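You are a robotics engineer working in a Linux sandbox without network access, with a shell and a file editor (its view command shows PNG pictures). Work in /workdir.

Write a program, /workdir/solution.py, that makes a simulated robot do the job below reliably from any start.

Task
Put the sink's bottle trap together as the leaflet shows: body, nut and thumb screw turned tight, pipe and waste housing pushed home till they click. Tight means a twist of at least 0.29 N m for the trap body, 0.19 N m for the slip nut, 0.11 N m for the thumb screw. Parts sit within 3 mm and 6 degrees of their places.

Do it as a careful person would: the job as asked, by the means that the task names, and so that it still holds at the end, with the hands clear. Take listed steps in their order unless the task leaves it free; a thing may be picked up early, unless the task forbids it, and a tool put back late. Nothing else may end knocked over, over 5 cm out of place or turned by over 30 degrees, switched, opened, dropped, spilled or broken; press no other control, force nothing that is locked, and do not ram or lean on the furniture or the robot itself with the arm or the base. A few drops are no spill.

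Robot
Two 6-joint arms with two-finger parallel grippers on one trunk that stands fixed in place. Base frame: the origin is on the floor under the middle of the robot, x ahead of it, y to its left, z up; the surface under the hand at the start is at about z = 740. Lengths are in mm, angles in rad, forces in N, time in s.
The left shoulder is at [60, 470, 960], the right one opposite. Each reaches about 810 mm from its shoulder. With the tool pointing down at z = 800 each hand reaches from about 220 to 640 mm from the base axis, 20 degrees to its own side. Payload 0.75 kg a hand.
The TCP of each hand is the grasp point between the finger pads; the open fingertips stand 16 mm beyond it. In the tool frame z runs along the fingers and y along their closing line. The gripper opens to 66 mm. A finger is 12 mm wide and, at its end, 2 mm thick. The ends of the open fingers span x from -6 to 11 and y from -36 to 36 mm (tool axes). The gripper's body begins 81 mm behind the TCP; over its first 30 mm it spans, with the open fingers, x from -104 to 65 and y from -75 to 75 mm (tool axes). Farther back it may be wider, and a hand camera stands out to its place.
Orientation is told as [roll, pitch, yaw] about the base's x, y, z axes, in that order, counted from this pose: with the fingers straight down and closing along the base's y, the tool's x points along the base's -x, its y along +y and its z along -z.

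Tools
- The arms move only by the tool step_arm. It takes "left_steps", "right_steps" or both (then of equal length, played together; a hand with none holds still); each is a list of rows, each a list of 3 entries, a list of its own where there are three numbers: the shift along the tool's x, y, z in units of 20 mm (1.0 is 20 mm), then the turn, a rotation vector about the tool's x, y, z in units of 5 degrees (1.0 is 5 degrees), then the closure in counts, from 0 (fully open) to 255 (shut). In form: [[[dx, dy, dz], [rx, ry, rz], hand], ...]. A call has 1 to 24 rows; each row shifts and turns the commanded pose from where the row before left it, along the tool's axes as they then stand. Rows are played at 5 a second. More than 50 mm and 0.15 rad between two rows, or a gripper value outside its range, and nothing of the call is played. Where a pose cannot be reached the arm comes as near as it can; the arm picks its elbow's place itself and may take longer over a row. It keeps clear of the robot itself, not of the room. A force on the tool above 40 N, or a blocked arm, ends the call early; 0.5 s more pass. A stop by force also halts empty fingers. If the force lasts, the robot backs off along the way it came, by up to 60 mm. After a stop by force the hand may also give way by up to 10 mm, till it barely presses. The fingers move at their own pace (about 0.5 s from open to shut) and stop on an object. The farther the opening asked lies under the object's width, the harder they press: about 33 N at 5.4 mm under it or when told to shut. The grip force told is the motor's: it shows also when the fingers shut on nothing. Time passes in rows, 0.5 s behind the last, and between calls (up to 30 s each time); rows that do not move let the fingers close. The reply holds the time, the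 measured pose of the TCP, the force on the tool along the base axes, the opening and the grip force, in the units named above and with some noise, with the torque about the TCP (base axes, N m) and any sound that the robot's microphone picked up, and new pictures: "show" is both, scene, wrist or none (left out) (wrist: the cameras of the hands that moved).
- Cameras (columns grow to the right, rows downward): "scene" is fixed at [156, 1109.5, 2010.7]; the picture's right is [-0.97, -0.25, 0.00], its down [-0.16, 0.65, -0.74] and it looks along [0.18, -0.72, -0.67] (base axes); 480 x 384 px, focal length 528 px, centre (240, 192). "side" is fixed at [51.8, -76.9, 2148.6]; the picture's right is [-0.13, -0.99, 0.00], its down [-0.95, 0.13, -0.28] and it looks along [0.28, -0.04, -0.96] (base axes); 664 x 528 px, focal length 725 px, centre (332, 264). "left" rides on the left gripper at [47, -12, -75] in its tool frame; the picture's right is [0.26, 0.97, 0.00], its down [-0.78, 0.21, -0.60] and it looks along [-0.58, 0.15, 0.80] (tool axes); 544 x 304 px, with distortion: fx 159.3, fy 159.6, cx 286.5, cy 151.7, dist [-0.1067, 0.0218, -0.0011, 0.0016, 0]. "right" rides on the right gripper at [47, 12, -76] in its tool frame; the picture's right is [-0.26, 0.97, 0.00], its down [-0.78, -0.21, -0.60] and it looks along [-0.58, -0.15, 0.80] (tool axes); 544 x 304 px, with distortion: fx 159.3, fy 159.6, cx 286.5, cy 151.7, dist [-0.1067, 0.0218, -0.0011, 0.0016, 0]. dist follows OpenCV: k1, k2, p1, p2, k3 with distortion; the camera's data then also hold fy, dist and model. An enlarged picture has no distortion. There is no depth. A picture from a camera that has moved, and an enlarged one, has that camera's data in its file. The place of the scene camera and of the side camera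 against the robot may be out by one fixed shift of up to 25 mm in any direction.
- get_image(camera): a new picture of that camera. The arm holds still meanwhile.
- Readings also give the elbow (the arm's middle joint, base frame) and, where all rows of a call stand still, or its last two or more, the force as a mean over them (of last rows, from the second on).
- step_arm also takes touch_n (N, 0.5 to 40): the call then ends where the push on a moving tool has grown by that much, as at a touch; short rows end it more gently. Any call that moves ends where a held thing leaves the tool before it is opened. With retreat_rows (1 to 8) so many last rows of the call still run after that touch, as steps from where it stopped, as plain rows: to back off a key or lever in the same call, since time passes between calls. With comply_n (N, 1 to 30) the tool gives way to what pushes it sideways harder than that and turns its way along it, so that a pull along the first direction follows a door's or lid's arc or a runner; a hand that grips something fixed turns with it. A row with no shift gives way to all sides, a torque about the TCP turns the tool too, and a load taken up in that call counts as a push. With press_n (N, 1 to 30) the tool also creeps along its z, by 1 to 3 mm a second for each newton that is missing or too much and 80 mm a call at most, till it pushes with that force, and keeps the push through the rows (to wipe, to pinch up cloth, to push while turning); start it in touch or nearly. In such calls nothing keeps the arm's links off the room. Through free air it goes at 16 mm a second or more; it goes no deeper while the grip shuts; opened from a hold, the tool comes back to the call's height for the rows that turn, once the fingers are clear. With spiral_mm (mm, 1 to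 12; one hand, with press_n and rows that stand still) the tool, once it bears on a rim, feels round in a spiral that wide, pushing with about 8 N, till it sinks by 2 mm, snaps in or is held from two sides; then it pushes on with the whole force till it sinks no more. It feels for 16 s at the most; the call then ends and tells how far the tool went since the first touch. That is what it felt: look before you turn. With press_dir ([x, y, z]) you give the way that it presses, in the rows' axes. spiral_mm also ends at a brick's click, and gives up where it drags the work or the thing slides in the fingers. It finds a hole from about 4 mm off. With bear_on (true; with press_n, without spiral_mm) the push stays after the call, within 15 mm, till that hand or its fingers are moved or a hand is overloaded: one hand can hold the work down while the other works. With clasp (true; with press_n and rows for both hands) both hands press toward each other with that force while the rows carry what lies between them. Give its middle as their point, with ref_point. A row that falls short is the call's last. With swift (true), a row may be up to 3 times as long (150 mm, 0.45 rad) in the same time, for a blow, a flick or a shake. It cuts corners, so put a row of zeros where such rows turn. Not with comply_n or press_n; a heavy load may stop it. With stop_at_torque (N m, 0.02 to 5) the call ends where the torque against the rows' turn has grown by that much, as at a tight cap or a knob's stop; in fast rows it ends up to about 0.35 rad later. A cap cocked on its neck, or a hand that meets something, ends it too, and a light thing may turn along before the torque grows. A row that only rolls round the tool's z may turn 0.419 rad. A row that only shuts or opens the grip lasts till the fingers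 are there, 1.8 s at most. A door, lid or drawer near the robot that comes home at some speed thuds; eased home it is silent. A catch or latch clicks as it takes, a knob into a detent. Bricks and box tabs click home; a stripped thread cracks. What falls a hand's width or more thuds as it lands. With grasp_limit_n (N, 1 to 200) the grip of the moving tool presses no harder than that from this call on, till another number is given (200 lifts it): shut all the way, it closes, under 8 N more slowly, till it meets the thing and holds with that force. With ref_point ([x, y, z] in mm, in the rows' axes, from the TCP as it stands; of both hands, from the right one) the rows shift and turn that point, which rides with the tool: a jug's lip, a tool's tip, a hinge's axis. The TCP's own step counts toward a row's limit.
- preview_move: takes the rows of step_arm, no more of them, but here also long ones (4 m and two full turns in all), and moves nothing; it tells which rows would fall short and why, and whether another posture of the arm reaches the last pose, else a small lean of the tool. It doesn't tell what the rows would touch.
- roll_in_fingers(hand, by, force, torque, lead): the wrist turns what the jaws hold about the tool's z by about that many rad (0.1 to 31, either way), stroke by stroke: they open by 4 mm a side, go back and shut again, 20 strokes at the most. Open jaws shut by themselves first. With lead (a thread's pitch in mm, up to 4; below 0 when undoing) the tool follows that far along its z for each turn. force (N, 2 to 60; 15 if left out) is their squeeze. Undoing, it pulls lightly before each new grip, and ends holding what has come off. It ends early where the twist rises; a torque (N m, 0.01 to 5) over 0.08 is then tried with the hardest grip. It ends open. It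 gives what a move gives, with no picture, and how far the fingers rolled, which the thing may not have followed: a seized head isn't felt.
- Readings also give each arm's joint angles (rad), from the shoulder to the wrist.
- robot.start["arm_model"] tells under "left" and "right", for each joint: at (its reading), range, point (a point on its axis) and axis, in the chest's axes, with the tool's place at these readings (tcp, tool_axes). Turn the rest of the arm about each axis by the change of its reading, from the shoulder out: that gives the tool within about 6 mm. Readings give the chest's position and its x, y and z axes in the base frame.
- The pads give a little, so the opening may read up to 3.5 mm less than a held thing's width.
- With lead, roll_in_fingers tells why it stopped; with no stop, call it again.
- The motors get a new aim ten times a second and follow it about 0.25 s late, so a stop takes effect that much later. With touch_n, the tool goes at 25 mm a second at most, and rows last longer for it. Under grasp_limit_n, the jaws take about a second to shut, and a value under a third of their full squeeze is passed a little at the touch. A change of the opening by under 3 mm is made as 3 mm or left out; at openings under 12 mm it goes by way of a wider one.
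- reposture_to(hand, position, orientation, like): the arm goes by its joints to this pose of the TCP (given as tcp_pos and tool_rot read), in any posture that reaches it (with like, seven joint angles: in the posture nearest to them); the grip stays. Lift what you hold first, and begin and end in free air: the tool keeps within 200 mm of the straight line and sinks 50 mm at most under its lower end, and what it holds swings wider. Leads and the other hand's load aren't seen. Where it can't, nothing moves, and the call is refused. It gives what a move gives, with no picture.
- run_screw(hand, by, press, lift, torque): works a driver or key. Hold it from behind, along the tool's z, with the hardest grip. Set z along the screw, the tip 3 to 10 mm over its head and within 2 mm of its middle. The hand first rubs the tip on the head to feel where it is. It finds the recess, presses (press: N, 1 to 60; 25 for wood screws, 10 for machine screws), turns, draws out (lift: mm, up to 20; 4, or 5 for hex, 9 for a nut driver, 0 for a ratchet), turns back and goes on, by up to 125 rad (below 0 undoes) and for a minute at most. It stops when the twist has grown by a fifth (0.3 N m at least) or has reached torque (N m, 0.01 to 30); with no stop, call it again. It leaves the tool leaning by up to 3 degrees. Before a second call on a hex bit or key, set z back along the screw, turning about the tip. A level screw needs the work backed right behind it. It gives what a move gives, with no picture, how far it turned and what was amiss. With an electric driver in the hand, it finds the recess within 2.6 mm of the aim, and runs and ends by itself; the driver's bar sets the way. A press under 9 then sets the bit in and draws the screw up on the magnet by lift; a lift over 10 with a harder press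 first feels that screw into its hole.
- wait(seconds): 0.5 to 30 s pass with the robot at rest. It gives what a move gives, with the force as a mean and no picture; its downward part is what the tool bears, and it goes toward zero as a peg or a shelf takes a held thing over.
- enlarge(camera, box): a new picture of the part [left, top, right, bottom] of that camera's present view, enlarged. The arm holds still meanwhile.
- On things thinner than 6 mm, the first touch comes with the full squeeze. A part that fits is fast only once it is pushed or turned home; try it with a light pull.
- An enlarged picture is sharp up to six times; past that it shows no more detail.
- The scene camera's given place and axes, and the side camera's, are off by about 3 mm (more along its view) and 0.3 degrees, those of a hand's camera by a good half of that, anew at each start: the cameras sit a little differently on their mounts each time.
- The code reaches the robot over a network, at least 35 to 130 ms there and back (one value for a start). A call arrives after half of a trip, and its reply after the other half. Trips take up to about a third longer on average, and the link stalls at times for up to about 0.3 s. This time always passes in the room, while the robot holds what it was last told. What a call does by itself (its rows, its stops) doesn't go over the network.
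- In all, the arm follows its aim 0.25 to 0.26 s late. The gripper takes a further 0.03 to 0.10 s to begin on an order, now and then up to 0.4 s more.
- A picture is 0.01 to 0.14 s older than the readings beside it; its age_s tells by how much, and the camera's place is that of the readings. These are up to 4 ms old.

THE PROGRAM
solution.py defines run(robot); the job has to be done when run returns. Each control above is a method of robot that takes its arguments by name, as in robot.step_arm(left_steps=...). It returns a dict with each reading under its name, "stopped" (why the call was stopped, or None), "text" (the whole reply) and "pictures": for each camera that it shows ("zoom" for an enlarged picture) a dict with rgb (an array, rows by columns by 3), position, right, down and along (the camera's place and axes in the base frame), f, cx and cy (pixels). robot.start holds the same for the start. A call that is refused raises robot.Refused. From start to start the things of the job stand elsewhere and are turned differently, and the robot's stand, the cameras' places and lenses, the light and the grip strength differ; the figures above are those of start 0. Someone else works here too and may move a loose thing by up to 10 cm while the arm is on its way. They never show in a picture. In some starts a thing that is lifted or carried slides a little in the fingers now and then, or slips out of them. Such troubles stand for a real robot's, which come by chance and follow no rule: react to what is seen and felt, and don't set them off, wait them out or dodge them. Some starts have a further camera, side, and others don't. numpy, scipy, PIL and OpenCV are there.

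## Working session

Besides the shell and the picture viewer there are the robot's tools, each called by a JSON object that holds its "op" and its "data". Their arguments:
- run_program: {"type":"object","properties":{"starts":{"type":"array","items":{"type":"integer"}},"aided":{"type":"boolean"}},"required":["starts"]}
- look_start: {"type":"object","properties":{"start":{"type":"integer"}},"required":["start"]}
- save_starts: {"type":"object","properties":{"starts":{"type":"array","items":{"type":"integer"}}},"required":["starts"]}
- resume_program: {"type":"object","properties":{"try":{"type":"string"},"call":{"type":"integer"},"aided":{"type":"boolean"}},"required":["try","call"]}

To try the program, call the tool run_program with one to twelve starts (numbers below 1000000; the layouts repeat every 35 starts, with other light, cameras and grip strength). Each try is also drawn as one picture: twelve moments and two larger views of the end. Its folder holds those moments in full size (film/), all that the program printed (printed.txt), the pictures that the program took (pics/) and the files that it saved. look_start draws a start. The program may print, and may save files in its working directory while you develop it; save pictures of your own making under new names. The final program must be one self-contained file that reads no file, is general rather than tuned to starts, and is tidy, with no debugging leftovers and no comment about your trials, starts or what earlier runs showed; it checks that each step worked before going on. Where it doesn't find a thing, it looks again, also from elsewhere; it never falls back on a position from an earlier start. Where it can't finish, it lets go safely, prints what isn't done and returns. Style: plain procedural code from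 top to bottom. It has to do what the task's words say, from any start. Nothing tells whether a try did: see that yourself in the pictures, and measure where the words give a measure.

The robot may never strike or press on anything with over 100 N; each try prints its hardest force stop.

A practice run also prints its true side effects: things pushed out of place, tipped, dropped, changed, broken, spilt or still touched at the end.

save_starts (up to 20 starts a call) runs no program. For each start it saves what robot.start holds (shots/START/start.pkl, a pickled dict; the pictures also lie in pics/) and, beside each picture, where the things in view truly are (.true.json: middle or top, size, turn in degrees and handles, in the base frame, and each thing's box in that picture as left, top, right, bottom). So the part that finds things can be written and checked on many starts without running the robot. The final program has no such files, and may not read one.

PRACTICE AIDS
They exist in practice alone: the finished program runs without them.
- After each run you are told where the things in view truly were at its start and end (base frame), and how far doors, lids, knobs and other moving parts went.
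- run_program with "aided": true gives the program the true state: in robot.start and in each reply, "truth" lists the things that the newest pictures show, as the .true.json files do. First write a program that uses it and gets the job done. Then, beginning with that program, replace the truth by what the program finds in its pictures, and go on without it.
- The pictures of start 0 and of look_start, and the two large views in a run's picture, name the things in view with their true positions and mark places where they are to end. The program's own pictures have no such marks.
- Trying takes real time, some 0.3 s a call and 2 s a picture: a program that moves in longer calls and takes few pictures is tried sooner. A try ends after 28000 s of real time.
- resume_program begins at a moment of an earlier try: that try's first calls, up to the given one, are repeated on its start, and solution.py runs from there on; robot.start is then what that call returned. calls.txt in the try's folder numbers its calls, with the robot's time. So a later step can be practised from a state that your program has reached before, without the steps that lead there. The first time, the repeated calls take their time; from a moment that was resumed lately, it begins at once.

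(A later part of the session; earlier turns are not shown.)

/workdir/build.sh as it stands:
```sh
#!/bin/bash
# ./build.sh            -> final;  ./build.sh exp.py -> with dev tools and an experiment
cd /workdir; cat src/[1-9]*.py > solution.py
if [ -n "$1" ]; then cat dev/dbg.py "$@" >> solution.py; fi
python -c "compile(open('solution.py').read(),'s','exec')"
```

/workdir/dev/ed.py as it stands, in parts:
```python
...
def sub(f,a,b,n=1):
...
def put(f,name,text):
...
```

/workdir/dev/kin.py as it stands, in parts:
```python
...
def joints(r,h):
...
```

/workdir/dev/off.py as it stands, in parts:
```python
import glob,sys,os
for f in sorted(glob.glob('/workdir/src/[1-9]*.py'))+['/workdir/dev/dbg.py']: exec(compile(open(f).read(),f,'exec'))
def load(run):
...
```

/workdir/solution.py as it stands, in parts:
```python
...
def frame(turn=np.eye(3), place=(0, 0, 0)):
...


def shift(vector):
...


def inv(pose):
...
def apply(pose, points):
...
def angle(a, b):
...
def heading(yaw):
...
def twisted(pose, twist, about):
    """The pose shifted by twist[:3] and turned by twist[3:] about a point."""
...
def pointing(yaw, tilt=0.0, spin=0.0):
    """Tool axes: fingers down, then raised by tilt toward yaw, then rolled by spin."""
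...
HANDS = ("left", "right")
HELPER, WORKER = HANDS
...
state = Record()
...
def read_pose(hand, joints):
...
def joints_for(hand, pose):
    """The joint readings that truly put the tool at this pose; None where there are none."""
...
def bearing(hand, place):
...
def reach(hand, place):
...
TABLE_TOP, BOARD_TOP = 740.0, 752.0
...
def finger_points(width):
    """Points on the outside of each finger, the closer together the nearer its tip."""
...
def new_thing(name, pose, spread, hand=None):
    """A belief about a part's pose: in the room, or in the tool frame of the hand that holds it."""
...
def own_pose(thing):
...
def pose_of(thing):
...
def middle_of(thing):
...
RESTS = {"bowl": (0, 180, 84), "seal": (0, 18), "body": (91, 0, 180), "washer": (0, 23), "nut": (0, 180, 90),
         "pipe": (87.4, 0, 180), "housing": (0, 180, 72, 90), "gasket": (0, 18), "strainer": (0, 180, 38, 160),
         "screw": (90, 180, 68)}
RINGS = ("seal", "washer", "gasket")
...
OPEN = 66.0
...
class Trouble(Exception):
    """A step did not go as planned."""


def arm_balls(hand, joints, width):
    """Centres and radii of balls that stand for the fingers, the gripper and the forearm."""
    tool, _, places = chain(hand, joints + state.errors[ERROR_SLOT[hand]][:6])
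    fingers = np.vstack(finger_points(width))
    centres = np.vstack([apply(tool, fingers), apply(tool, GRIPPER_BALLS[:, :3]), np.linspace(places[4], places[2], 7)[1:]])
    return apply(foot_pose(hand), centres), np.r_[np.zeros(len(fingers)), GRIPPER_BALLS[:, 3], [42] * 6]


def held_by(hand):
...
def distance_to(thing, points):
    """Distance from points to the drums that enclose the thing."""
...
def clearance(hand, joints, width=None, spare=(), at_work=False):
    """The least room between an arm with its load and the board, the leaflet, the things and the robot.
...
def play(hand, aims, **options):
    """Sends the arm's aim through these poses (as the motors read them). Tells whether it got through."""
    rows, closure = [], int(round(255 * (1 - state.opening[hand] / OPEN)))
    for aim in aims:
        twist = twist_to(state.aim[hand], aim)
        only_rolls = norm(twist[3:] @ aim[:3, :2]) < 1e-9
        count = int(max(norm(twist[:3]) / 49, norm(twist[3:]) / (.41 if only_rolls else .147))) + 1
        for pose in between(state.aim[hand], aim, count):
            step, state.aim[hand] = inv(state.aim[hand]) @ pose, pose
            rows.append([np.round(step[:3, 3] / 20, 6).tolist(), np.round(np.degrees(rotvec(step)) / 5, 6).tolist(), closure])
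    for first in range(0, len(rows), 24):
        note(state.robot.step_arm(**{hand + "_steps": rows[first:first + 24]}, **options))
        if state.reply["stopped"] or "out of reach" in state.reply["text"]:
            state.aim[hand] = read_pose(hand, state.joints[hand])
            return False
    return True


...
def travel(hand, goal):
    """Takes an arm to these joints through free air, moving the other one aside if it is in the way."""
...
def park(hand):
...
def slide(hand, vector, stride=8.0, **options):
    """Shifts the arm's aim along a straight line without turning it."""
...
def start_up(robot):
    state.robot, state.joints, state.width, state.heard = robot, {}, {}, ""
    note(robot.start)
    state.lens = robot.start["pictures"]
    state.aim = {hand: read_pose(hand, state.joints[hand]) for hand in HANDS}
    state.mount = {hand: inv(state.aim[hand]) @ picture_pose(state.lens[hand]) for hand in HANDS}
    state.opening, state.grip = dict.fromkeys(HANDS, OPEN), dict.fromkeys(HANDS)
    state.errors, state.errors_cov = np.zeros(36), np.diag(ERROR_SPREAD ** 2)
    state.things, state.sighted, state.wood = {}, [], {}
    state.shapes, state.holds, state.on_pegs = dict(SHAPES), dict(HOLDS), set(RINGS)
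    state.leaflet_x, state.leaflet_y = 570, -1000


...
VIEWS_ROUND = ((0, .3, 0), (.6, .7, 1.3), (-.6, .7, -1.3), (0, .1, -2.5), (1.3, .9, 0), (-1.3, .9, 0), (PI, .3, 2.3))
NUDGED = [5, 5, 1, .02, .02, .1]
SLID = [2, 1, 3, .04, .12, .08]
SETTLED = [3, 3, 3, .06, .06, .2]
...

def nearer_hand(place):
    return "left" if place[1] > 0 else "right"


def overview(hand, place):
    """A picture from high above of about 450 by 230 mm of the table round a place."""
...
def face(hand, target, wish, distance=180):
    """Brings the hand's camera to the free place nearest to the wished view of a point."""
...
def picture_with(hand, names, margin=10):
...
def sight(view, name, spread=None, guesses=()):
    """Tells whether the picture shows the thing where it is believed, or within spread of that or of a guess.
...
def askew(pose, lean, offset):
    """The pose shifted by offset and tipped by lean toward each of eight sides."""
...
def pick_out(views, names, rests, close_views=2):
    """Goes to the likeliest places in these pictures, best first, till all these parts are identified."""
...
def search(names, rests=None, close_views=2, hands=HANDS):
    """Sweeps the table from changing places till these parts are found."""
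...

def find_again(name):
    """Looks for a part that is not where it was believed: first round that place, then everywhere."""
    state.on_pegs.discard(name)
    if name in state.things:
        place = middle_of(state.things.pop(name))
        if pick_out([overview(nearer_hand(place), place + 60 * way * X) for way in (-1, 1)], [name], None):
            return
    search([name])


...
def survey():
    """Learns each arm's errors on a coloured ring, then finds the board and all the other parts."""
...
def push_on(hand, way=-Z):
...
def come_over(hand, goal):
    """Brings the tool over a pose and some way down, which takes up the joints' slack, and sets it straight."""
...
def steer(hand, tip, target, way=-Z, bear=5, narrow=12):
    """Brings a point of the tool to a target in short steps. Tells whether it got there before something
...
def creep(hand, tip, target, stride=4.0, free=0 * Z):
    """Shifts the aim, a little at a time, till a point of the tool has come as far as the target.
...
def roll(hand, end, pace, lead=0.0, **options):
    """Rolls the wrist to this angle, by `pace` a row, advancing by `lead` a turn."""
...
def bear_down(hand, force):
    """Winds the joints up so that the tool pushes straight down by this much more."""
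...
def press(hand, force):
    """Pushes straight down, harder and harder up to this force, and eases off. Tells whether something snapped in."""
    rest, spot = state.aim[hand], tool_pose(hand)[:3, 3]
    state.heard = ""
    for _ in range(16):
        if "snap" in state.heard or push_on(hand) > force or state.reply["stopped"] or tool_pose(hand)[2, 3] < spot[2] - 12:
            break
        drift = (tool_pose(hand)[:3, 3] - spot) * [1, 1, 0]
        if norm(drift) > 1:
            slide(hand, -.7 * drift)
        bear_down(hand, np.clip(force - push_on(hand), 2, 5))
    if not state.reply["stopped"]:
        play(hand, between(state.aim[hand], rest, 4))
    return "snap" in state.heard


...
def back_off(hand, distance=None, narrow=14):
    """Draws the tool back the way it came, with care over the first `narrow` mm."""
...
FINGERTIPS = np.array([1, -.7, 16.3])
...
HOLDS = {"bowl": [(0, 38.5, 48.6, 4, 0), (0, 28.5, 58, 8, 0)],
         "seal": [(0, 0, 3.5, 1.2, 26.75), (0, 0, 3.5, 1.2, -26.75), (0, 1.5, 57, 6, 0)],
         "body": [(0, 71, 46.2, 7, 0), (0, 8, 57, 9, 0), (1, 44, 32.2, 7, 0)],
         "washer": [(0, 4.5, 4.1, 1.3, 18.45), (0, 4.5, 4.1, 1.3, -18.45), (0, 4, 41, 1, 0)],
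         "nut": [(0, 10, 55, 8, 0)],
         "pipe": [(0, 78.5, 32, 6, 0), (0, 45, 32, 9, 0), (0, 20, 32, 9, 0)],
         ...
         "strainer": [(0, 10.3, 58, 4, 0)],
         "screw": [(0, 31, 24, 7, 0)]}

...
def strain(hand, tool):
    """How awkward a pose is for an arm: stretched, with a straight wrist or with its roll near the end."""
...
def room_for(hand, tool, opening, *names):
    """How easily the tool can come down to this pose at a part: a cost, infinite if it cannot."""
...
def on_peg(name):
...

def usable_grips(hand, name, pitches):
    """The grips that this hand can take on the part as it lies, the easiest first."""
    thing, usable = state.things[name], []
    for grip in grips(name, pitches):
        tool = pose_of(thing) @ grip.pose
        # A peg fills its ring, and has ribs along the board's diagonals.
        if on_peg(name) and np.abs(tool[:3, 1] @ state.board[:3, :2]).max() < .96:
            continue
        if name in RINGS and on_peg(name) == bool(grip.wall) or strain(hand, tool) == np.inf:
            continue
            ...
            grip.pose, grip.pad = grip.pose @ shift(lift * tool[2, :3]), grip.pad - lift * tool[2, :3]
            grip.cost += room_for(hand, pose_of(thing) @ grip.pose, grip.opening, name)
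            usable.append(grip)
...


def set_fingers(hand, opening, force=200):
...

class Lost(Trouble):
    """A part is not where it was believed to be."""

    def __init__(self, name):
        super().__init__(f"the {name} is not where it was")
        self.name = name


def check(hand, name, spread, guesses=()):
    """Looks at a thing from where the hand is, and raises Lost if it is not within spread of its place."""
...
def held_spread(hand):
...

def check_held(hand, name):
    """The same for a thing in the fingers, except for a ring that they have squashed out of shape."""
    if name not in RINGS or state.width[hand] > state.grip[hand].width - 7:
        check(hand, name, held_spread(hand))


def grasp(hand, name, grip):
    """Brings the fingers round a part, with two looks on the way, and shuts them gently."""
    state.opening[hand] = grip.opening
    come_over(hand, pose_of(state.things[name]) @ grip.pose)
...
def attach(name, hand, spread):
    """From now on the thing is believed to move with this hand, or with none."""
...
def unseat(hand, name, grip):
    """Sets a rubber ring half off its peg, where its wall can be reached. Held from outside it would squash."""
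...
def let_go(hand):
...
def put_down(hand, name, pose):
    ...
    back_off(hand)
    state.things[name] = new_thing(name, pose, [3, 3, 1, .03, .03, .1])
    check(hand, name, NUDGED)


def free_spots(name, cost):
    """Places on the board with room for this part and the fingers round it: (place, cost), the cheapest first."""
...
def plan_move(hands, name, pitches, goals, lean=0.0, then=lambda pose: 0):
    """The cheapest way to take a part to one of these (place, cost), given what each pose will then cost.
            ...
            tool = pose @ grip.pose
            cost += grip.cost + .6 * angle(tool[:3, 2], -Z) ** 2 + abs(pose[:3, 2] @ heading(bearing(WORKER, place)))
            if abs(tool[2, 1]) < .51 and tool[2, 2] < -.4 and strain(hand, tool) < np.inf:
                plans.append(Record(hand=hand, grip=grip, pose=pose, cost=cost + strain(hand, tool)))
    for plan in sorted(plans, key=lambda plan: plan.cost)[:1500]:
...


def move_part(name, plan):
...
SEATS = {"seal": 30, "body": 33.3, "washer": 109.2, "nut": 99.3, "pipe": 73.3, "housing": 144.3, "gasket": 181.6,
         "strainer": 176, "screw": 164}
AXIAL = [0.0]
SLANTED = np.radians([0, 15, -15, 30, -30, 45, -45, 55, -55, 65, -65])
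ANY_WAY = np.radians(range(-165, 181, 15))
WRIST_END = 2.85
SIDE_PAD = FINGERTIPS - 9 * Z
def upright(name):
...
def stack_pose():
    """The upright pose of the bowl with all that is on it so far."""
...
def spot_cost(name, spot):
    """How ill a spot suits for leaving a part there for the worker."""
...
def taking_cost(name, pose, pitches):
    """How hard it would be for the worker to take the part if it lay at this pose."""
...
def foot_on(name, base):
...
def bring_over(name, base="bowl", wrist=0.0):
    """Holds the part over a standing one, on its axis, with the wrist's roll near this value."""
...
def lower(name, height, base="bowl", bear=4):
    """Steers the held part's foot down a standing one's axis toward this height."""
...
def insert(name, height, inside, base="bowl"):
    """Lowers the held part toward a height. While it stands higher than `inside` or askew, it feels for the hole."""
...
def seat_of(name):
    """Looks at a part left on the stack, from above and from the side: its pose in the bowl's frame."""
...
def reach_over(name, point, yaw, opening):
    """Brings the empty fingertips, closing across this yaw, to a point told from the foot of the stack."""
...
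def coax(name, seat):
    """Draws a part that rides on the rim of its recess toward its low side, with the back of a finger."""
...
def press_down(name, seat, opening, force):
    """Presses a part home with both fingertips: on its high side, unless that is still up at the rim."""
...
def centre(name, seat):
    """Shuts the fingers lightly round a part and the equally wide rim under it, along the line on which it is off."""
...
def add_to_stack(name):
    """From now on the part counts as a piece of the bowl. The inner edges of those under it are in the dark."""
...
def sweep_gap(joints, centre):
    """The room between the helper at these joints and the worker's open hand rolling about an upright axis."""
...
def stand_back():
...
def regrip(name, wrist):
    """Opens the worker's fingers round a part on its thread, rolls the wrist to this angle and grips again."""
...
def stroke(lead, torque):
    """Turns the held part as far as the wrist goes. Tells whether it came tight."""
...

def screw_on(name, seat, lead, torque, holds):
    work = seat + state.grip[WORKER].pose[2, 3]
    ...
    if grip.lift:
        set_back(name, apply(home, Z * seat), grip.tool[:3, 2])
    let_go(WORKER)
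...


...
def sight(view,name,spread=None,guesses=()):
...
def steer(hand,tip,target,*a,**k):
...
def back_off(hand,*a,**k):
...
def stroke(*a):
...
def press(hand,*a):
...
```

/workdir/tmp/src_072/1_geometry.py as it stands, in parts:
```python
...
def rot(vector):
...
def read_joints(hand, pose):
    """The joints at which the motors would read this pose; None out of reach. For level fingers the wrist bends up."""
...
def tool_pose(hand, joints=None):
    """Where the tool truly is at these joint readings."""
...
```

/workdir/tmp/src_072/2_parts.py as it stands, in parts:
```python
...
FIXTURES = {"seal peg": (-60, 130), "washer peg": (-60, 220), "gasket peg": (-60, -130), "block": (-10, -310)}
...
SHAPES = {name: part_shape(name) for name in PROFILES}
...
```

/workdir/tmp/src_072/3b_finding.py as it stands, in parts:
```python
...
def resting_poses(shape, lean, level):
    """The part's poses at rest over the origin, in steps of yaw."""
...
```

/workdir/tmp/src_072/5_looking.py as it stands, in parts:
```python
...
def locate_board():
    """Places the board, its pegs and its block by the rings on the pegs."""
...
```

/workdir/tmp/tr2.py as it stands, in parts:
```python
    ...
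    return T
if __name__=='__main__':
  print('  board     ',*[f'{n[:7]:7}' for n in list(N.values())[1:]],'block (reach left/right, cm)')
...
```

```bash
cd /workdir && cat dev/x.py; grep -h "left the tool" runs/*/o.txt | cut -c1-200 | head; ls runs/072_start0; grep -v sight runs/072_start0/o.txt | cut -c1-180 | head -50; python - <<'E'
import json
t=json.load(open('shots/0/pics/000_scene.true.json'))
for x in t['things']: print(x)
E
```

```text
def run(robot):
    try:
        restore(robot)
        name='screw';lead=1.5
        insert(name,164,174.5);say(foot_on(name,'bowl'));T(name,'strainer');cp('screwlow')
        bear_down(WORKER, 10 - push_on(WORKER));roll(WORKER, WRIST_END, .14, lead);bear_down(WORKER, -push_on(WORKER));T(name,'housing');say(sight_both(name,'bowl'))
        for k in range(10):
            regrip(name,-WRIST_END);ok=stroke(lead,.11);T(name,'housing')
            if ok: break
        cp('screwtight')
        for k in range(8):
            roll(WORKER,read_joints(WORKER,state.aim[WORKER])[5]+.03,.07);say(round(state.joints[WORKER][5],2),twist_on(WORKER),state.width[WORKER])
        T(name,'housing','body')
        let_go(WORKER);back_off(WORKER);stand_back();say(S(seat_of(name)))
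    except Exception: say(traceback.format_exc()[-700:]);print('EXC')
    finally: dump()
   !! 162 step_arm stopped in row 6 (left hand): the held thing left the tool; the commanded pose is now the measured one ['stopped in row 6 (left hand): the held thing left the tool; the commanded po
   !! 182 step_arm stopped in row 1 (left hand): the held thing left the tool; the commanded pose is now the measured one ['stopped in row 1 (left hand): the held thing left the tool; the commanded po
   !! 165 step_arm stopped in row 4 (left hand): the held thing left the tool; the commanded pose is now the measured one ['stopped in row 4 (left hand): the held thing left the tool; the commanded po
   !! 181 step_arm stopped in row 4 (right hand): the held thing left the tool; the commanded pose is now the measured one ['stopped in row 4 (right hand): the held thing left the tool; the commanded 
   !! 206 step_arm stopped in row 4 (left hand): the held thing left the tool; the commanded pose is now the measured one ['stopped in row 4 (left hand): the held thing left the tool; the commanded po
   !! 153 step_arm stopped in row 5 (right hand): the held thing left the tool; the commanded pose is now the measured one ['stopped in row 5 (right hand): the held thing left the tool; the commanded 
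   !! 349 step_arm stopped in row 4 (left hand): the held thing left the tool; the commanded pose is now the measured one ['stopped in row 4 (left hand): the held thing left the tool; the commanded po
   !! 376 step_arm stopped in row 6 (left hand): the held thing left the tool; the commanded pose is now the measured one ['stopped in row 6 (left hand): the held thing left the tool; the commanded po
   !! 159 step_arm stopped in row 8 (right hand): the held thing left the tool; the commanded pose is now the measured one ['stopped in row 8 (right hand): the held thing left the tool; the commanded 
   !! 163 step_arm stopped in row 1 (right hand): the held thing left the tool; the commanded pose is now the measured one ['stopped in row 1 (right hand): the held thing left the tool; the commanded 
calls.txt
cp_screwlow.pkl
cp_screwtight.pkl
film
film.png
log.pkl
moves.txt
o.txt
pics
printed.txt
solution.py
views.pkl
restored /workdir/runs/071_start0/cp_screwlow.pkl
#1418 r steer 4 steps HIT rad 0.5 tan -0.5 z 11.3 F [4.9, 11.7, 8.3] reach 536
#1434 r steer 7 steps HIT rad 0.8 tan 0.5 z 3.5 F [5.8, 11.1, 9.4] reach 536
[ -0.1    0.1  167.53]
   T screw [321.0, -2.0, 939.0] yaw -169.0 tilt 2 z [920.0, 958.0] strainer [321.0, -2.0, 934.0] yaw -81.0 tilt 3 z [926.0, 942.0]
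== checkpoint screwlow call 1436 t 1766.3
   T screw [319.0, -4.0, 939.0] yaw -120.0 tilt 2 z [919.0, 958.0] housing [319.0, -3.0, 917.0] yaw 140.0 tilt 2 z [896.0, 938.0]
[ -0.32   0.23 166.29]
#1445 r steer 0 steps ok rad -1.9 tan 0.5 z -1.8 F [0.7, 3.2, 2.0] reach 532
#1451 stroke False drag 0.04 -1.18:0.13 0.49:0.09 2.16:0.09 2.65:0.13 w 22.2
   T screw [320.0, -3.0, 938.0] yaw -76.0 tilt 2 z [919.0, 957.0] housing [320.0, -2.0, 917.0] yaw 140.0 tilt 2 z [896.0, 938.0]
#1468 stroke False drag 0.11 -1.18:0.09 0.49:0.11 2.16:0.12 2.65:0.06 w 22.5
   T screw [320.0, -4.0, 937.0] yaw -31.0 tilt 4 z [918.0, 957.0] housing [320.0, -3.0, 917.0] yaw 139.0 tilt 4 z [895.0, 939.0]
#1477 r steer 5 steps ok rad -1.1 tan 0.2 z -0.2 F [7.0, 11.8, 2.1] reach 532
#1483 stroke False drag 0.06 -1.18:0.10 0.49:0.13 2.17:0.12 2.66:0.11 w 22.0
   T screw [321.0, -5.0, 937.0] yaw 11.0 tilt 5 z [917.0, 957.0] housing [321.0, -3.0, 918.0] yaw 138.0 tilt 5 z [894.0, 941.0]
#1500 r steer 13 steps ok rad 0.2 tan -0.6 z -1.8 F [4.5, 9.4, 2.3] reach 531
#1506 stroke False drag 0.06 -1.18:0.09 0.50:0.15 2.17:0.11 2.65:0.12 w 22.5
   T screw [322.0, -5.0, 936.0] yaw 58.0 tilt 6 z [916.0, 956.0] housing [321.0, -3.0, 918.0] yaw 137.0 tilt 6 z [894.0, 941.0]
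#1510 r steer 0 steps ok rad -3.4 tan -3.4 z -1.4 F [-1.4, -3.1, -1.5] reach 531
#1516 stroke False drag 0.1 -1.17:0.09 0.50:0.10 2.17:0.15 2.65:0.15 w 22.0
   T screw [321.0, -5.0, 935.0] yaw 101.0 tilt 6 z [915.0, 955.0] housing [321.0, -3.0, 917.0] yaw 137.0 tilt 6 z [894.0, 941.0]
#1521 r steer 1 steps ok rad -0.2 tan -1.2 z 0.5 F [1.4, 2.8, 0.0] reach 531
#1527 stroke False drag 0.07 -1.17:0.16 0.50:0.16 2.16:0.20 2.65:0.35 w 22.2
   T screw [321.0, -6.0, 934.0] yaw 164.0 tilt 6 z [914.0, 954.0] housing [321.0, -4.0, 917.0] yaw 134.0 tilt 6 z [894.0, 941.0]
#1537 r steer 6 steps ok rad 1.3 tan 0.6 z -0.3 F [6.0, 7.4, 3.9] reach 530
   !! 1540 stopped in row 5 (right hand): the torque grew by the amount asked
#1541 stroke True drag 0.06 -2.59:-0.26 -2.59:0.28 w 22.2
   T screw [320.0, -5.0, 934.0] yaw 163.0 tilt 5 z [915.0, 954.0] housing [320.0, -4.0, 917.0] yaw 134.0 tilt 5 z [894.0, 941.0]
== checkpoint screwtight call 1543 t 2002.2
-2.56 0.4 22.2
-2.53 0.44 22.2
-2.5 0.41 22.2
-2.47 0.43 22.2
-2.44 0.44 22.2
-2.41 0.51 22.2
-2.38 0.39 22.2
-2.35 0.45 22.2
   T screw [319.0, -5.0, 934.0] yaw 155.0 tilt 4 z [914.0, 954.0] housing [319.0, -4.0, 917.0] yaw 132.0 tilt 4 z [895.0, 940.0] body [319.0, 15.0, 827.0] yaw 96.0 tilt 4 z [784.0,
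seat [  0.2  -0.  162.3] tilt 0.7 bowl [319.3   8.  751.4]
{'name': 'trap bowl', 'centre': [441.0, -137.0, 773.0], 'size': [58.0, 58.0, 43.0], 'yaw': -108.0, 'tilt': 0, 'foot_top_z': [752.0, 795.0], 'box': [240, 200, 256, 219]}
{'name': 'bowl seal', 'centre': [396.0, -16.0, 763.0], 'size': [57.0, 57.0, 3.0], 'yaw': -90.0, 'tilt': 0, 'foot_top_z': [762.0, 765.0], 'box': [244, 233, 262, 247]}
{'name': 'pipe washer', 'centre': [396.0, 74.0, 765.0], 'size': [41.0, 41.0, 6.0], 'yaw': -90.0, 'tilt': 0, 'foot_top_z': [762.0, 768.0], 'box': [240, 255, 254, 266]}
{'name': 'waste gasket', 'centre': [397.0, -276.0, 764.0], 'size': [57.0, 57.0, 4.0], 'yaw': -90.0, 'tilt': 0, 'foot_top_z': [762.0, 766.0]}
{'name': 'waste strainer', 'centre': [350.0, -445.0, 758.0], 'size': [58.0, 58.0, 12.0], 'yaw': -138.0, 'tilt': 0, 'foot_top_z': [752.0, 764.0]}
{'name': 'trap body', 'centre': [540.0, -26.0, 777.0], 'size': [80.0, 57.0, 78.0], 'yaw': 26.0, 'tilt': 91, 'foot_top_z': [741.0, 814.0], 'box': [197, 212, 225, 241]}
{'name': 'slip nut', 'centre': [563.0, 165.0, 761.0], 'size': [55.0, 55.0, 19.0], 'yaw': 123.0, 'tilt': 0, 'foot_top_z': [752.0, 771.0], 'box': [176, 265, 195, 283]}
{'name': 'inlet pipe', 'centre': [547.0, -156.0, 770.0], 'size': [38.0, 38.0, 85.0], 'yaw': 149.0, 'tilt': 87, 'foot_top_z': [743.0, 797.0], 'box': [207, 192, 232, 210]}
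{'name': 'waste housing', 'centre': [552.0, -381.0, 771.0], 'size': [57.0, 57.0, 39.0], 'yaw': 104.0, 'tilt': 0, 'foot_top_z': [752.0, 791.0], 'box': [227, 152, 242, 165]}
{'name': 'thumb screw', 'centre': [532.0, -473.0, 764.0], 'size': [24.0, 24.0, 37.0], 'yaw': -20.0, 'tilt': 90, 'foot_top_z': [750.0, 778.0], 'box': [241, 146, 249, 154]}
{'name': 'trap board', 'centre': [456.0, -146.0, 754.0], 'size': [760.0, 340.0, 28.0], 'yaw': -90.0, 'tilt': 0, 'foot_top_z': [740.0, 768.0], 'box': [158, 140, 311, 315]}
```

```bash
cd /workdir && for r in 053 056 067 070; do echo "--- $r"; sed -n '/^def run(robot)/,$p' runs/${r}_start0/solution.py | cut -c1-260 | grep -v -e "except\|finally\|try:\|restore"; done; grep -v "sight ok" runs/056_start0/o.txt | cut -c1-200 | tail -12
```

```text
--- 053
def run(robot):
        play(hand,[state.aim[hand]]*4,press_n=1)
        state.things['bowl']=new_thing('bowl',own_pose(state.things[name])@shift(-40*Z),[1,1,2,.02,.02,.1],hand)
        back_off(hand,46);P=apply(pose_of(state.things['bowl']),13.5*Z);say(P)
        tool=side_grip(P);h=HELPER;way=tool[:3,2]
        travel(h,joints_for(h,shift(25*Z-100*way)@tool));say(state.joints[h]);slide(h,25*way-20*Z)
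        for back in (50,0):
            v=picture_with(h,['bowl','body']);assert sight(v,'body',SLID) and sight(v,'bowl',SLID);P=apply(pose_of(state.things['bowl']),13.5*Z)
            creep(h,SIDE_PAD,P-back*way,8);say('miss',apply(inv(tool_pose(h)),P)-SIDE_PAD,np.degrees(rotvec(inv(tool)@tool_pose(h))))
        set_fingers(h,45,3);set_fingers(h,40);v=picture_with(h,['bowl','body']);assert sight(v,'body',SLID) and sight(v,'bowl',SLID)
        assert state.width[h]>46
        pause(h);checkpoint('steady')
        r=state.robot.roll_in_fingers(hand=hand,by=25,lead=3,torque=.4,force=25);note(r)
        v=picture_with(h,['bowl','body']);v.tag='end'
--- 056
def run(robot):
        g=state.grip[WORKER];g.pose=g.pose@shift([1.5,0,0]);g.pad=g.pad-[1.5,0,0]
        home=stack_pose();home[2,3]=BOARD_TOP
        finish(name,home,46)
        seat=seat_of(name,32);say(S(seat));add_to_stack(name,seat);pause(WORKER);checkpoint('body')
        name='washer';pick('left',name,usable_grips('left',name,AXIAL)[0]);pause('left',10);check('left',name,SLID);pause('left');checkpoint('w')
--- 067
def run(robot):
        def T(*ns): state.robot.get_image(camera='scene');say('   T',*[tr(n) for n in ns])
        name='pipe';state.things[name]=new_thing(name,stack_pose()@shift(74*Z),[1,1,3,.02,.02,.1])
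        reach_over(name,Z*(74+72),bearing(WORKER,stack_pose()[:3,3]),44)
        set_fingers(WORKER,25,3)
        for f in (5,10,15,20,25,30):
            play(WORKER,[state.aim[WORKER]]*6,press_n=f);say(f,apply(inv(stack_pose())@tool_pose(WORKER),FINGERTIPS),state.reply['right_force'])
            if 'click' in state.reply['text']: break
        T('pipe','bowl');say({k:v for k,v in state.reply.items() if not k.startswith(('left','right','pic','truth','text','chest'))})
        play(WORKER,[state.aim[WORKER]]*4,press_n=1);set_fingers(WORKER,OPEN);back_off(WORKER)
        seat=seat_of(name,70);say(S(seat));T('pipe');add_to_stack(name,seat);cp('pipe')
        name='housing';h=seat[2,3]+71;fetch(name,AXIAL,stack_pose()[:3,3]+(h+10)*Z);cp('housingheld');bring_over(name)
        say('low',lower(name,h));T('housing');let_go(WORKER);T('housing');cp('housingon')
--- 070
def run(robot):
        seat=frame(np.eye(3),[1.1,-.7,180]);centre('gasket',seat);T('gasket','housing')
        name='strainer';h=SEATS[name];fetch(name,AXIAL,stack_pose()[:3,3]+(h+10)*Z);bring_over(name)
        say('low',lower(name,h));T(name);let_go(WORKER);back_off(WORKER);seat=seat_of(name);say(S(seat));T(name,'gasket');add_to_stack(name);cp('strainer')
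        name='screw';fetch(name,SLANTED,upright('block')[:3,3]+8*Z);cp('screwheld');bring_over(name,'block');say('low',lower(name,2,'block'));T(name);let_go(WORKER);back_off(WORKER);T(name);check(WORKER,name,SETTLED);cp('screwblock')
        h=SEATS[name];pick(WORKER,name,usable_grips(WORKER,name,AXIAL)[0]);cp('screwaxial')
restored /workdir/runs/054_start0/cp_s2.pkl
#447 r steer 3 steps ok rad 1.6 tan 1.0 z -1.3 F [3.6, 7.1, 1.9] reach 530
#462 r steer 10 steps HIT rad 3.1 tan -0.3 z 5.9 F [1.7, 5.7, 7.2] reach 535
seat [ 0.2  0.5 32.3] tilt 0.4 bowl [318.4  -4.6 753.5]
== checkpoint body call 476 t 651.8
#476 PICK washer left w 41 wall 0 tilt 0 slant -0.00 cost 0.19
#488 l steer 7 steps ok rad 0.1 tan -0.5 z -0.7 F [-1.1, 2.1, 2.8] reach 518
#496 l steer 7 steps ok rad 0.3 tan -0.6 z 0.3 F [0.8, -0.6, 3.0] reach 518
#505 back_off rad [ 0.  -0.3 -0.4  2.3  3.6 -0.7 -3.4] tan 0.7
   width 40.0 30.5
== checkpoint w call 509 t 687.0
```

```bash
cd /workdir && python - <<'E'
import sys;sys.path.insert(0,'dev')
from ed import *
# ---- motion: Lost known to play
sub('6','''class Lost(Trouble):
    """A part is not where it was believed to be."""

    def __init__(self, name):
        super().__init__(f"the {name} is not where it was")
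        self.name = name


''','')
sub('4','''    """A step did not go as planned."""
''','''    """A step did not go as planned."""


class Lost(Trouble):
    """A part is not where it was believed to be."""

    def __init__(self, name):
        super().__init__(f"the {name} is not where it was")
        self.name = name
''')
sub('4','''            state.aim[hand] = read_pose(hand, state.joints[hand])
            return False''','''            state.aim[hand] = read_pose(hand, state.joints[hand])
            if "left the tool" in state.reply["text"] and held_by(hand):
                raise Lost(held_by(hand).name)
            return False''')
sub('4','state.robot, state.joints, state.width, state.heard = robot, {}, {}, ""','state.robot, state.joints, state.width, state.heard, state.drag = robot, {}, {}, "", 0')
# ---- looking
put('5','nearer_hand','''
def nearer_hand(place):
    """The hand that is to look at a place: the nearer one, unless only the other one is empty."""
    return min(HANDS, key=lambda hand: reach(hand, place) + 330 * bool(state.grip[hand]))
''')
put('5','find_again','''
def find_again(name, guesses=()):
    """Looks for a part that was not seen at its place: from other sides, then round that place, then everywhere."""
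    place = middle_of(state.things[name])
    hand = nearer_hand(place)
    for wish in VIEWS_ROUND[:2]:
        face(hand, place, wish, 150 + state.shapes[name].size)
        if sight(picture_with(hand, [name], 25), name, SETTLED, guesses):
            return
    state.on_pegs.discard(name)
    del state.things[name]
    pick_out([overview(hand, place + 60 * way * X) for way in (-1, 1)], [name], None)
    search([name])
''')
# ---- handling
sub('6','''    state.heard = ""
    for _ in range(16):''','''    for _ in range(16):''')
sub('6','''    thing, usable = state.things[name], []
''','''    thing, usable = state.things[name], []
    if thing.hand:
        state.grip[thing.hand].pose = inv(own_pose(thing))
        return [state.grip[hand]] if hand == thing.hand else []
''')
put('6','pick','''
def take(hand, name, grip):
    grasp(hand, name, grip)
    set_fingers(hand, max(grip.width - 12, 0))
    attach(name, hand, held_spread(hand))


def pick(hand, name, grip):
    if not held_by(hand):
        take(hand, name, grip)
        state.on_pegs.discard(name)
        back_off(hand)
        check_held(hand, name)
''')
put('6','check_held','''
def check_held(hand, name):
    """The same for a thing in the fingers, where it may have swung. A squashed ring can only be felt."""
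    grip = state.grip[hand]
    if name not in RINGS or state.width[hand] > grip.width - 7:
        if not sight(picture_with(hand, [name]), name, held_spread(hand)):
            swung = [twisted(own_pose(state.things[name]), np.r_[0, 0, 0, turn * Y], grip.pad) for turn in (-.7, -.35, .35, .7)]
            check(hand, name, 2 * np.array(held_spread(hand)), swung)
''')
sub('6','"screw": [(0, 31, 24, 7, 0)]','"screw": [(0, 31, 24, 5.5, 0)]')
sub('6','''            cost += grip.cost + .6 * angle(tool[:3, 2], -Z) ** 2 + abs(pose[:3, 2] @ heading(bearing(WORKER, place)))
''','''            cost += grip.cost + .6 * angle(tool[:3, 2], -Z) ** 2 + abs(pose[:3, 2] @ heading(bearing(WORKER, place)))
            cost += max(0, -tool[2, 0])  # From under the fingers the camera sees little of the place.
''')
sub('6','''    state.things[name] = new_thing(name, pose, [3, 3, 1, .03, .03, .1])
    check(hand, name, NUDGED)''','''    state.things[name] = new_thing(name, pose, [3, 3, 1, .03, .03, .1])
    check(hand, name, [5, 5, 2, .08, .08, .15])''')
# ---- steps
sub('7','''AXIAL = [0.0]
''','''# A part whose foot has come lower than this has found its way in.
MOUTHS = {"body": 44.5, "nut": 112, "pipe": 114, "housing": 154, "strainer": 182, "screw": 172}
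# The thread's pitch, the twist that makes it tight, the heights at which the helper may hold the stack against
# that twist, and how far the stack may be lifted for it.
THREADS = {"body": Record(lead=3, torque=.29, holds=[13.5], lifts=range(50, 121, 10)),
           "nut": Record(lead=3, torque=.19, holds=[54, 60, 66, 72], lifts=[0]),
           "screw": Record(lead=1, torque=.11, holds=[149], lifts=[0])}
# The height of the shoulder by which a part is pushed home, and the part's width above that.
SHOULDERS = {"pipe": (71, 32), "housing": (36, 42.4)}
AXIAL = [0.0]
''')
put('7','fetch','''
def on_top_of(name, base="bowl"):
    foot = foot_on(name, base)
    return norm(foot[:2]) < 10 and foot[2] < state.shapes[base].height + 6


def prepare(name, pitches, goals, then=lambda pose: 0):
    """Moves or turns a part till the worker can stand it on one of these goals, and gives the plan for that."""
    leans = [(np.radians(rest), SLANTED if rest else pitches) for rest in sorted(RESTS[name]) if not rest or 80 < rest < 95]
    for _ in range(7):
        if name in ("seal", "gasket") and on_peg(name):
            options = [(hand, grip) for hand in HANDS for grip in usable_grips(hand, name, SLANTED)]
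            if not options:
                break
            hand, grip = min(options, key=lambda option: option[1].cost)
            unseat(hand, name, grip)
            continue
        plan = plan_move([WORKER], name, pitches, goals, 0, then)
        if plan and strain(WORKER, pose_of(state.things[name]) @ plan.grip.pose) < .7:
            return plan
        spots = free_spots(name, lambda spot: spot_cost(name, spot))
        moves = (plan_move(HANDS, name, ANY_WAY, spots, lean, lambda pose: taking_cost(name, pose, next_pitches))
                 for lean, next_pitches in leans)
        move = next(filter(None, moves), None)
        if move is None and plan:
            return plan
        if move is None:
            break
        move_part(name, move)
    raise Trouble(f"the {name} cannot be taken")


def fetch(name, base="bowl"):
    """Has the worker take a part so that it can stand it on another. The screw is stood in the block for that."""
    if name == "screw" and base == "bowl" and pose_of(state.things[name])[2, 2] < .97:
        fetch(name, "block")
        bring_over(name, "block")
        insert(name, 2, 13, "block")
        let_go(WORKER)
        back_off(WORKER)
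    pitches = SLANTED if name == "pipe" or base == "block" else AXIAL
    top = apply(upright(base), Z * (state.shapes[base].height - 8))
    pick(WORKER, name, prepare(name, pitches, [(top, 0)]).grip)
''')
put('7','side_grip','''
def side_grip(name, pose):
    """The helper's easiest level grip round the stack at this pose, clear of the worker as it screws a part on."""
    stack, options = new_thing("bowl", pose, NUDGED), []
    spare = ["arm", "bowl", *list(SEATS)[:list(SEATS).index(name) + 1]]
    _, hold, _, bite, _ = HOLDS[name][0]
    work = apply(pose, Z * (SEATS[name] + hold - bite + FINGERTIPS[2]))
    for lift in THREADS[name].lifts:
        for height, turn, tilt in itertools.product(THREADS[name].holds, np.radians(range(-60, 31, 10)), (1.3, 1.4, 1.5, 1.57)):
            point = apply(pose, Z * height)
            tool = frame(pointing(bearing(HELPER, point) + turn, tilt), point) @ shift(-SIDE_PAD)
            way_in = [tool @ shift(-back * Z) for back in (0, 15, 30, 55, 80)]
            path = [joints_for(HELPER, shift(lift * Z) @ step) for step in way_in]
            if all(joints is not None and joints[2] > .6 for joints in path):
                gap = min(distance_to(stack, apply(step, np.vstack(finger_points(OPEN)))).min() for step in way_in)
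                room = min([clearance(HELPER, joints, OPEN, spare, True) for joints in path]
                           + [sweep_gap(path[0], work + lift * Z) + 3])
                if gap > 4 and room > 6:
                    options.append(Record(tool=shift(lift * Z) @ tool, height=height, lift=lift, opening=OPEN,
                                          cost=.3 * abs(path[0][3]) + 5 / room + 3 / gap + height / 200))
        if options:
            break
    return min(options, key=lambda grip: grip.cost, default=Record(cost=np.inf))
''')
put('7','steady','''
def steady(name):
    """The helper takes hold of the stack, so that it cannot turn with this part. The worker may lift it for that."""
    grip = side_grip(name, stack_pose())
    if grip.cost == np.inf:
        raise Trouble("the other hand cannot get at the trap")
    if grip.lift:
        attach("bowl", WORKER, SLID)
        back_off(WORKER, grip.lift + 2)
    way, state.opening[HELPER] = grip.tool[:3, 2], OPEN
    travel(HELPER, joints_for(HELPER, shift(25 * Z - 100 * way) @ grip.tool))
    state.grip[HELPER] = grip
    slide(HELPER, 25 * way - 20 * Z)
    for short in (50, 0):
        check(HELPER, "bowl", SLID if grip.lift else NUDGED)
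        creep(HELPER, SIDE_PAD, apply(pose_of(state.things["bowl"]), Z * grip.height) - short * way, 8)
    set_fingers(HELPER, 20, 3)
    set_fingers(HELPER, 20)
    attach("bowl", None, [2, 2, 2, .02, .02, .05])
''')
put('7','screw_on','')
put('7','set_back','''
def stand_stack():
    """The worker lowers the stack till it stands on the board."""
    foot = pose_of(state.things["bowl"])[:3, 3]
    steer(WORKER, own_pose(state.things["bowl"])[:3, 3], np.r_[foot[:2], BOARD_TOP - 3], bear=3)


def take_back(name):
    """Takes the stack from the helper and stands it on the board, its outlet out of the helper's way."""
    home = stack_pose()
    home[2, 3] = BOARD_TOP
    later = side_grip("nut", home)
    way, outlet = (later if later.cost < np.inf else state.grip[HELPER]).tool[:3, 2], pose_of(state.things[name])[:3, 0]
    turn = np.arctan2(np.cross(way, outlet)[2], way @ outlet)
    regrip(name, -turn / 2)
    attach("bowl", WORKER, SLID)
    stand_back()
    roll(WORKER, turn / 2, .14)
    stand_stack()
''')
open('/workdir/src/8_run.py','w').write('''# ---------------------------------------------------------------- the steps

def site_cost(spot):
    """How ill a spot suits for building the trap: it must be in reach of both arms and clear of the other parts."""
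    crowding = sum(max(0, (135 if name in ("pipe", "housing", "gasket", "strainer", "screw", "block") else 100)
                       - norm((middle_of(state.things[name]) - spot)[:2])) for name in [*SEATS, "block"])
    awkward = max(0, reach(WORKER, spot) - 455, reach(HELPER, spot) - 700, 330 - spot[0])
    return (crowding / 35) ** 2 + (awkward / 30) ** 2


def place_bowl(name):
    """Stands the bowl where both arms can work on it."""
    def holding_cost(pose):
        return side_grip("nut", pose).cost

    spots, pose = free_spots(name, site_cost), pose_of(state.things[name])
    stands = angle(pose[:3, 2], Z) < .05 and abs(pose[2, 3] - BOARD_TOP) < 4
    if not stands or site_cost(pose[:3, 3]) > spots[0][1] + .5 or holding_cost(pose) == np.inf:
        move_part(name, prepare(name, AXIAL, spots, holding_cost))


def is_home(name, seat, slack=1.0):
    return angle(seat[:3, 2], Z) < .04 * slack and norm(seat[:2, 3]) < 1.4 * slack and seat[2, 3] < SEATS[name] + 1.4 * slack


def put_on(name):
    """Lets a part go as far down on the stack as the fingers can take it."""
    fetch(name)
    bring_over(name)
    if name in MOUTHS:
        insert(name, max(SEATS[name], MOUTHS[name] - 19), MOUTHS[name])
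    else:
        overhang = FINGERTIPS[2] - own_pose(state.things[name])[2, 3]
        lower(name, SEATS[name] - 3 if name == "washer" else state.shapes["bowl"].height + 1.5 + max(0, overhang), bear=2.5)
    let_go(WORKER)
    back_off(WORKER)


def lay_in(name):
    """Puts a ring or the strainer in its place and sees that it lies flat."""
    if not on_top_of(name):
        put_on(name)
    for slack in (1, 1, 1.3, 1.6, 2):
        seat = seat_of(name)
        if is_home(name, seat, slack):
            return
        if name == "washer":
            coax(name, seat)
        elif name == "seal":
            press_down(name, seat, 51.5, 22)
        elif name == "gasket" and angle(seat[:3, 2], Z) > .06:
            press_down(name, seat, 48, 12)
        else:
            centre(name, seat)
    raise Trouble(f"the {name} does not lie in its place")


def push_home(name):
    """Puts the pipe or the housing on and pushes it down till it clicks."""
    if not on_top_of(name):
        put_on(name)
    height, width = SHOULDERS[name]
    for force in (34, 37, 37):
        seat = seat_of(name)
        if "snap" in state.heard and is_home(name, seat, 2):
            return
        reach_over(name, Z * (seat[2, 3] + height + 1), bearing(WORKER, stack_pose()[:3, 3]), width + 12)
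        set_fingers(WORKER, width - 7, 3)
        press(WORKER, force)
        set_fingers(WORKER, OPEN)
        back_off(WORKER)
    raise Trouble(f"the {name} does not click home")


def screw_on(name):
    """Starts a part on its thread and turns it, stroke by stroke, till it is tight."""
    thread, started = THREADS[name], on_top_of(name)
    if not started:
        fetch(name)
    if 0 in thread.lifts:
        steady(name)
    if started:
        found = usable_grips(WORKER, name, AXIAL, "bowl")
        if not found:
            raise Trouble(f"the {name} cannot be taken")
        take(WORKER, name, found[0])
        regrip(name, -WRIST_END)
    else:
        bring_over(name, wrist=-2.6)
        insert(name, SEATS[name], MOUTHS[name])
    bear_down(WORKER, 10 - push_on(WORKER))
    roll(WORKER, WRIST_END, .14, thread.lead, stop_at_torque=.25)
    bear_down(WORKER, -push_on(WORKER))
    if not state.grip[HELPER]:
        steady(name)
    for _ in range(12):
        regrip(name, -WRIST_END)
        if stroke(thread.lead, thread.torque):
            break
    else:
        raise Trouble(f"the {name} does not come tight")
    if state.grip[HELPER].lift:
        take_back(name)
    let_go(WORKER)
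    back_off(WORKER)
    stand_back()
    if not is_home(name, seat_of(name), 2):
        raise Trouble(f"the {name} is tight before it is home")


STEPS = {"bowl": place_bowl, "seal": lay_in, "body": screw_on, "washer": lay_in, "nut": screw_on, "pipe": push_home,
         "housing": push_home, "gasket": lay_in, "strainer": lay_in, "screw": screw_on}


# ---------------------------------------------------------------- when a step goes wrong

def lay_down(hand):
    """Lowers what the fingers hold, however they hold it, onto a free spot till it touches, and lets go."""
    thing = held_by(hand)
    drop = max(FINGERTIPS[2], apply(own_pose(thing), thing.shape.hull)[:, 2].max())
    for spot, _ in free_spots(thing.name, lambda spot: abs(reach(hand, spot) - 430) / 100):
        tool = frame(pointing(bearing(hand, spot)), spot + drop * Z)
        if room_for(hand, tool, OPEN, thing.name) < np.inf:
            come_over(hand, tool)
            steer(hand, FINGERTIPS, spot + 2 * Z, bear=3)
            break
    let_go(hand)
    back_off(hand)
    pose = pose_of(state.things[thing.name])
    state.things[thing.name] = new_thing(thing.name, shift(Z * (BOARD_TOP - apply(pose, thing.shape.hull)[:, 2].min())) @ pose, SETTLED)


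def clear_stack():
    """Takes both hands off the stack. The helper keeps it only if it alone holds it up."""
    helping = state.grip[HELPER] and hasattr(state.grip[HELPER], "lift")
    bears = helping and state.grip[HELPER].lift and state.opening[HELPER] < OPEN
    if "bowl" in state.things and state.things["bowl"].hand == WORKER and len(state.shapes["bowl"].pieces) > 1:
        stand_back()
        stand_stack()
    held = [thing.name for thing in state.things.values() if thing.hand == WORKER and thing.name != "bowl"]
    if held and "bowl" in state.things and on_top_of(held[0]):
        let_go(WORKER)
    if clearance(WORKER, state.joints[WORKER], spare=["arm"]) < 10:
        back_off(WORKER)
    if helping and not bears:
        stand_back()


def recover(trouble, keep):
    """Brings the hands into free air and finds out where things are. A held part is laid down unless it is to be kept."""
    lost = [trouble.name] if isinstance(trouble, Lost) else []
    clear_stack()
    for hand in HANDS:
        thing = held_by(hand)
        if thing and state.width[hand] < state.opening[hand] + .7:
            let_go(hand)
            lost.append(thing.name)
        elif thing and (thing.name in lost or not keep):
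            lay_down(hand)
            lost.append(thing.name)
    for name in dict.fromkeys(lost):
        guesses = []
        if name in SEATS and norm(foot_on(name, "bowl")[:2]) < 25:
            seat = shift(apply(pose_of(state.things["bowl"]), Z * (SEATS[name] + 3)) - upright(name)[:3, 3]) @ upright(name)
            state.things[name], guesses = new_thing(name, seat, SETTLED), askew(seat, .2, 2)
        find_again(name, guesses)
    search([name for name in STEPS if name == "bowl" or name not in state.done])


def carry_out(name):
    """Does one step of the leaflet, with several tries."""
    state.heard, trouble = "", None
    for attempt in range(7):
        try:
            if trouble:
                recover(trouble, attempt % 2)
            STEPS[name](name)
            break
        except Trouble as caught:
            trouble = caught
            print(f"At the {name}: {trouble}.")
    else:
        raise trouble
    if name in SEATS:
        add_to_stack(name)
    state.done.append(name)


def leave():
    """Lets go of everything safely and takes the hands away."""
    for hand in HANDS[::-1]:
        try:
            clear_stack()
            if held_by(hand):
                lay_down(hand)
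            park(hand)
        except Trouble as trouble:
            print(f"While leaving: {trouble}.")


def run(robot):
    start_up(robot)
    try:
        survey()
        for name in STEPS:
            carry_out(name)
    except (Trouble, robot.Refused) as trouble:
        print(f"Gave up, as {trouble}. Not fitted:", ", ".join(name for name in SEATS if name not in state.done))
    leave()
''')
sub('4','state.things, state.sighted, state.wood = {}, [], {}','state.things, state.sighted, state.wood, state.done = {}, [], {}, []')
sub('6','def usable_grips(hand, name, pitches):','def usable_grips(hand, name, pitches, *spare):')
sub('6','grip.cost += room_for(hand, pose_of(thing) @ grip.pose, grip.opening, name)','grip.cost += room_for(hand, pose_of(thing) @ grip.pose, grip.opening, name, *spare)')
E
./build.sh && wc -l solution.py
```

```text
2096 solution.py
```

```bash
cd /workdir && cat > dev/dry.py <<'E'
"""Offline planning dry run: python dev/dry.py 0 1 2 ..."""
import glob,sys,os,json,pickle,time,traceback
for f in sorted(glob.glob('/workdir/src/[1-9]*.py')): exec(compile(open(f).read(),f,'exec'))
np.set_printoptions(linewidth=200, suppress=True, precision=0)
TN={'trap bowl':'bowl','bowl seal':'seal','pipe washer':'washer','waste gasket':'gasket','slip nut':'nut','inlet pipe':'pipe','waste housing':'housing','waste strainer':'strainer','thumb screw':'screw','trap body':'body'}
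OUT=[]
def play(hand,aims,**k):
    q=read_joints(hand,aims[-1])
    if q is None: OUT.append('!reach');return False
    state.aim[hand]=aims[-1];state.joints[hand]=q
    g=state.grip[hand];state.width[hand]=max(state.opening[hand],getattr(g,'width',50) if g else 0)
    state.reply={h+x:[0,0,0] for h in HANDS for x in('_force','_moment')};state.reply.update(stopped=None,text='');return True
def snapshot(hand,box): return None
def sight(view,name,spread=None,guesses=()):
    if guesses and name in RINGS and pose_of(state.things[name])[2,3]<770:
        state.things[name]=new_thing(name,min(guesses,key=lambda p:reach(nearer_hand(p[:3,3]),p[:3,3])),NUDGED)
    return True
def steer(hand,tip,target,*a,**k): return play(hand,[shift(target-apply(tool_pose(hand),tip))@state.aim[hand]])
creep=steer
def take_weight(*a): pass
def bear_down(*a): pass
def press(*a): state.heard+='snap'
def stroke(*a): return True
_home=is_home;seen=set()
def is_home(name,seat,slack=1):
    if slack==1 and name not in seen: seen.add(name);return False
    return True
_pick=pick
def pick(hand,name,grip):
    T=pose_of(state.things[name])@grip.pose;OUT.append(f'{name[:3]}{hand[0].upper()}{np.degrees(angle(T[:3,2],-Z)):.0f}'+(f'({grip.cost:.1f})' if grip.cost>1.5 else ''));_pick(hand,name,grip)
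_put=put_down
def put_down(hand,name,pose): OUT[-1]+='>' if pose[2,2]>.5 else '_';_put(hand,name,pose)
_steady=steady
def steady(name):
    _steady(name);g=state.grip[HELPER];OUT.append(f'[h{g.height:.0f}+{g.lift} {g.cost:.1f}]')
class R:
    Refused=KeyError
def dry(n):
    R.start=pickle.load(open(f'/workdir/shots/{n}/start.pkl','rb'));start_up(R);del OUT[:];seen.clear();t0=time.time()
    for f in glob.glob(f'/workdir/shots/{n}/pics/*.true.json'):
        for t in json.load(open(f))['things']:
            if t['name'] in TN:
                nm=TN[t['name']];sh=SHAPES[nm];turn=rot(Z*np.radians(t['yaw']+90))@rot(Y*np.radians(t['tilt']))@rot(Z*(1.31 if nm=='body' else 0))
                p=np.array(t['centre'])-turn@(sh.middle+(11.5*X if nm=='body' else 0))
                if t['tilt']<3: p[2]=t['foot_top_z'][0]
                state.things[nm]=new_thing(nm,frame(turn,p),NUDGED)
    miss=[k for k in RESTS if k not in state.things]
    if any(k in RINGS for k in miss):
        have=[k for k in RINGS if k not in miss][0]
        for k in RINGS:
            if k in miss: state.things[k]=new_thing(k,shift(np.r_[np.subtract(FIXTURES[k+' peg'],FIXTURES[have+' peg']),0])@pose_of(state.things[have]),NUDGED);miss.remove(k)
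    locate_board()
    for k in miss:
        state.things[k]=new_thing(k,shift([0,0,0]),NUDGED);s=free_spots(k,lambda s:norm(s[:2]-[350,-300])/100)[0][0]
        state.things[k]=new_thing(k,shift(s*[1,1,0])@next(resting_poses(SHAPES[k],np.radians(RESTS[k][0]),BOARD_TOP)),NUDGED)
    try:
        for h in HANDS: park(h)
        for name in STEPS:
            state.heard='';STEPS[name](name)
            if name in SEATS: add_to_stack(name)
            else: p=stack_pose()[:3,3];OUT.append(f'@{p[:2]} r{reach(WORKER,p):.0f}/{reach(HELPER,p):.0f} c{site_cost(p):.1f}')
        leave();OUT.append('OK')
    except Trouble as e: OUT.append('TROUBLE '+str(e)+' '+'>'.join(f.name for f in traceback.extract_tb(sys.exc_info()[2])[1:]))
    except Exception: OUT.append(traceback.format_exc()[-500:])
    print(n,miss or '',*OUT,f'{time.time()-t0:.0f}s',flush=True)
if __name__=='__main__':
    for n in sys.argv[1:]: dry(int(n))
E
export OMP_NUM_THREADS=1; (timeout 500 python dev/dry.py 0 1 2 > tmp/d1.txt 2>&1 &); timeout 500 python dev/dry.py 3 4 5 2>&1; sleep 5; cat tmp/d1.txt
```

```text
3  bowR0> @[320. -87.] r463/614 c0.1 seaR24> seaR0> seaR0> seaR0> seaR0> seaR0> TROUBLE the seal cannot be taken lay_in>put_on>fetch>prepare 21s
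4  bowR0> @[ 332. -100.] r460/631 c0.0 seaR24> seaR0> seaR0> seaR0> seaR0> seaR0> TROUBLE the seal cannot be taken lay_in>put_on>fetch>prepare 21s
5  bowR0> @[322. -94.] r458/622 c0.2 seaR24> seaR0> seaR0> seaR0> seaR0> seaR0> TROUBLE the seal cannot be taken lay_in>put_on>fetch>prepare 20s
0  bowR0> @[ 387. -146.] r460/697 c0.0 seaR11> seaR0> seaR0> seaR0> seaR0> seaR0> TROUBLE the seal cannot be taken lay_in>put_on>fetch>prepare 20s
1  bowR0> @[295. -46.] r485/567 c1.8 seaL22> seaR0> seaR0> seaR0> seaR0> seaR0> TROUBLE the seal cannot be taken lay_in>put_on>fetch>prepare 21s
2  bowR0> @[331. -92.] r465/623 c0.3 seaR24> seaR0> seaR0> seaR0> seaR0> seaR0> TROUBLE the seal cannot be taken lay_in>put_on>fetch>prepare 20s
```

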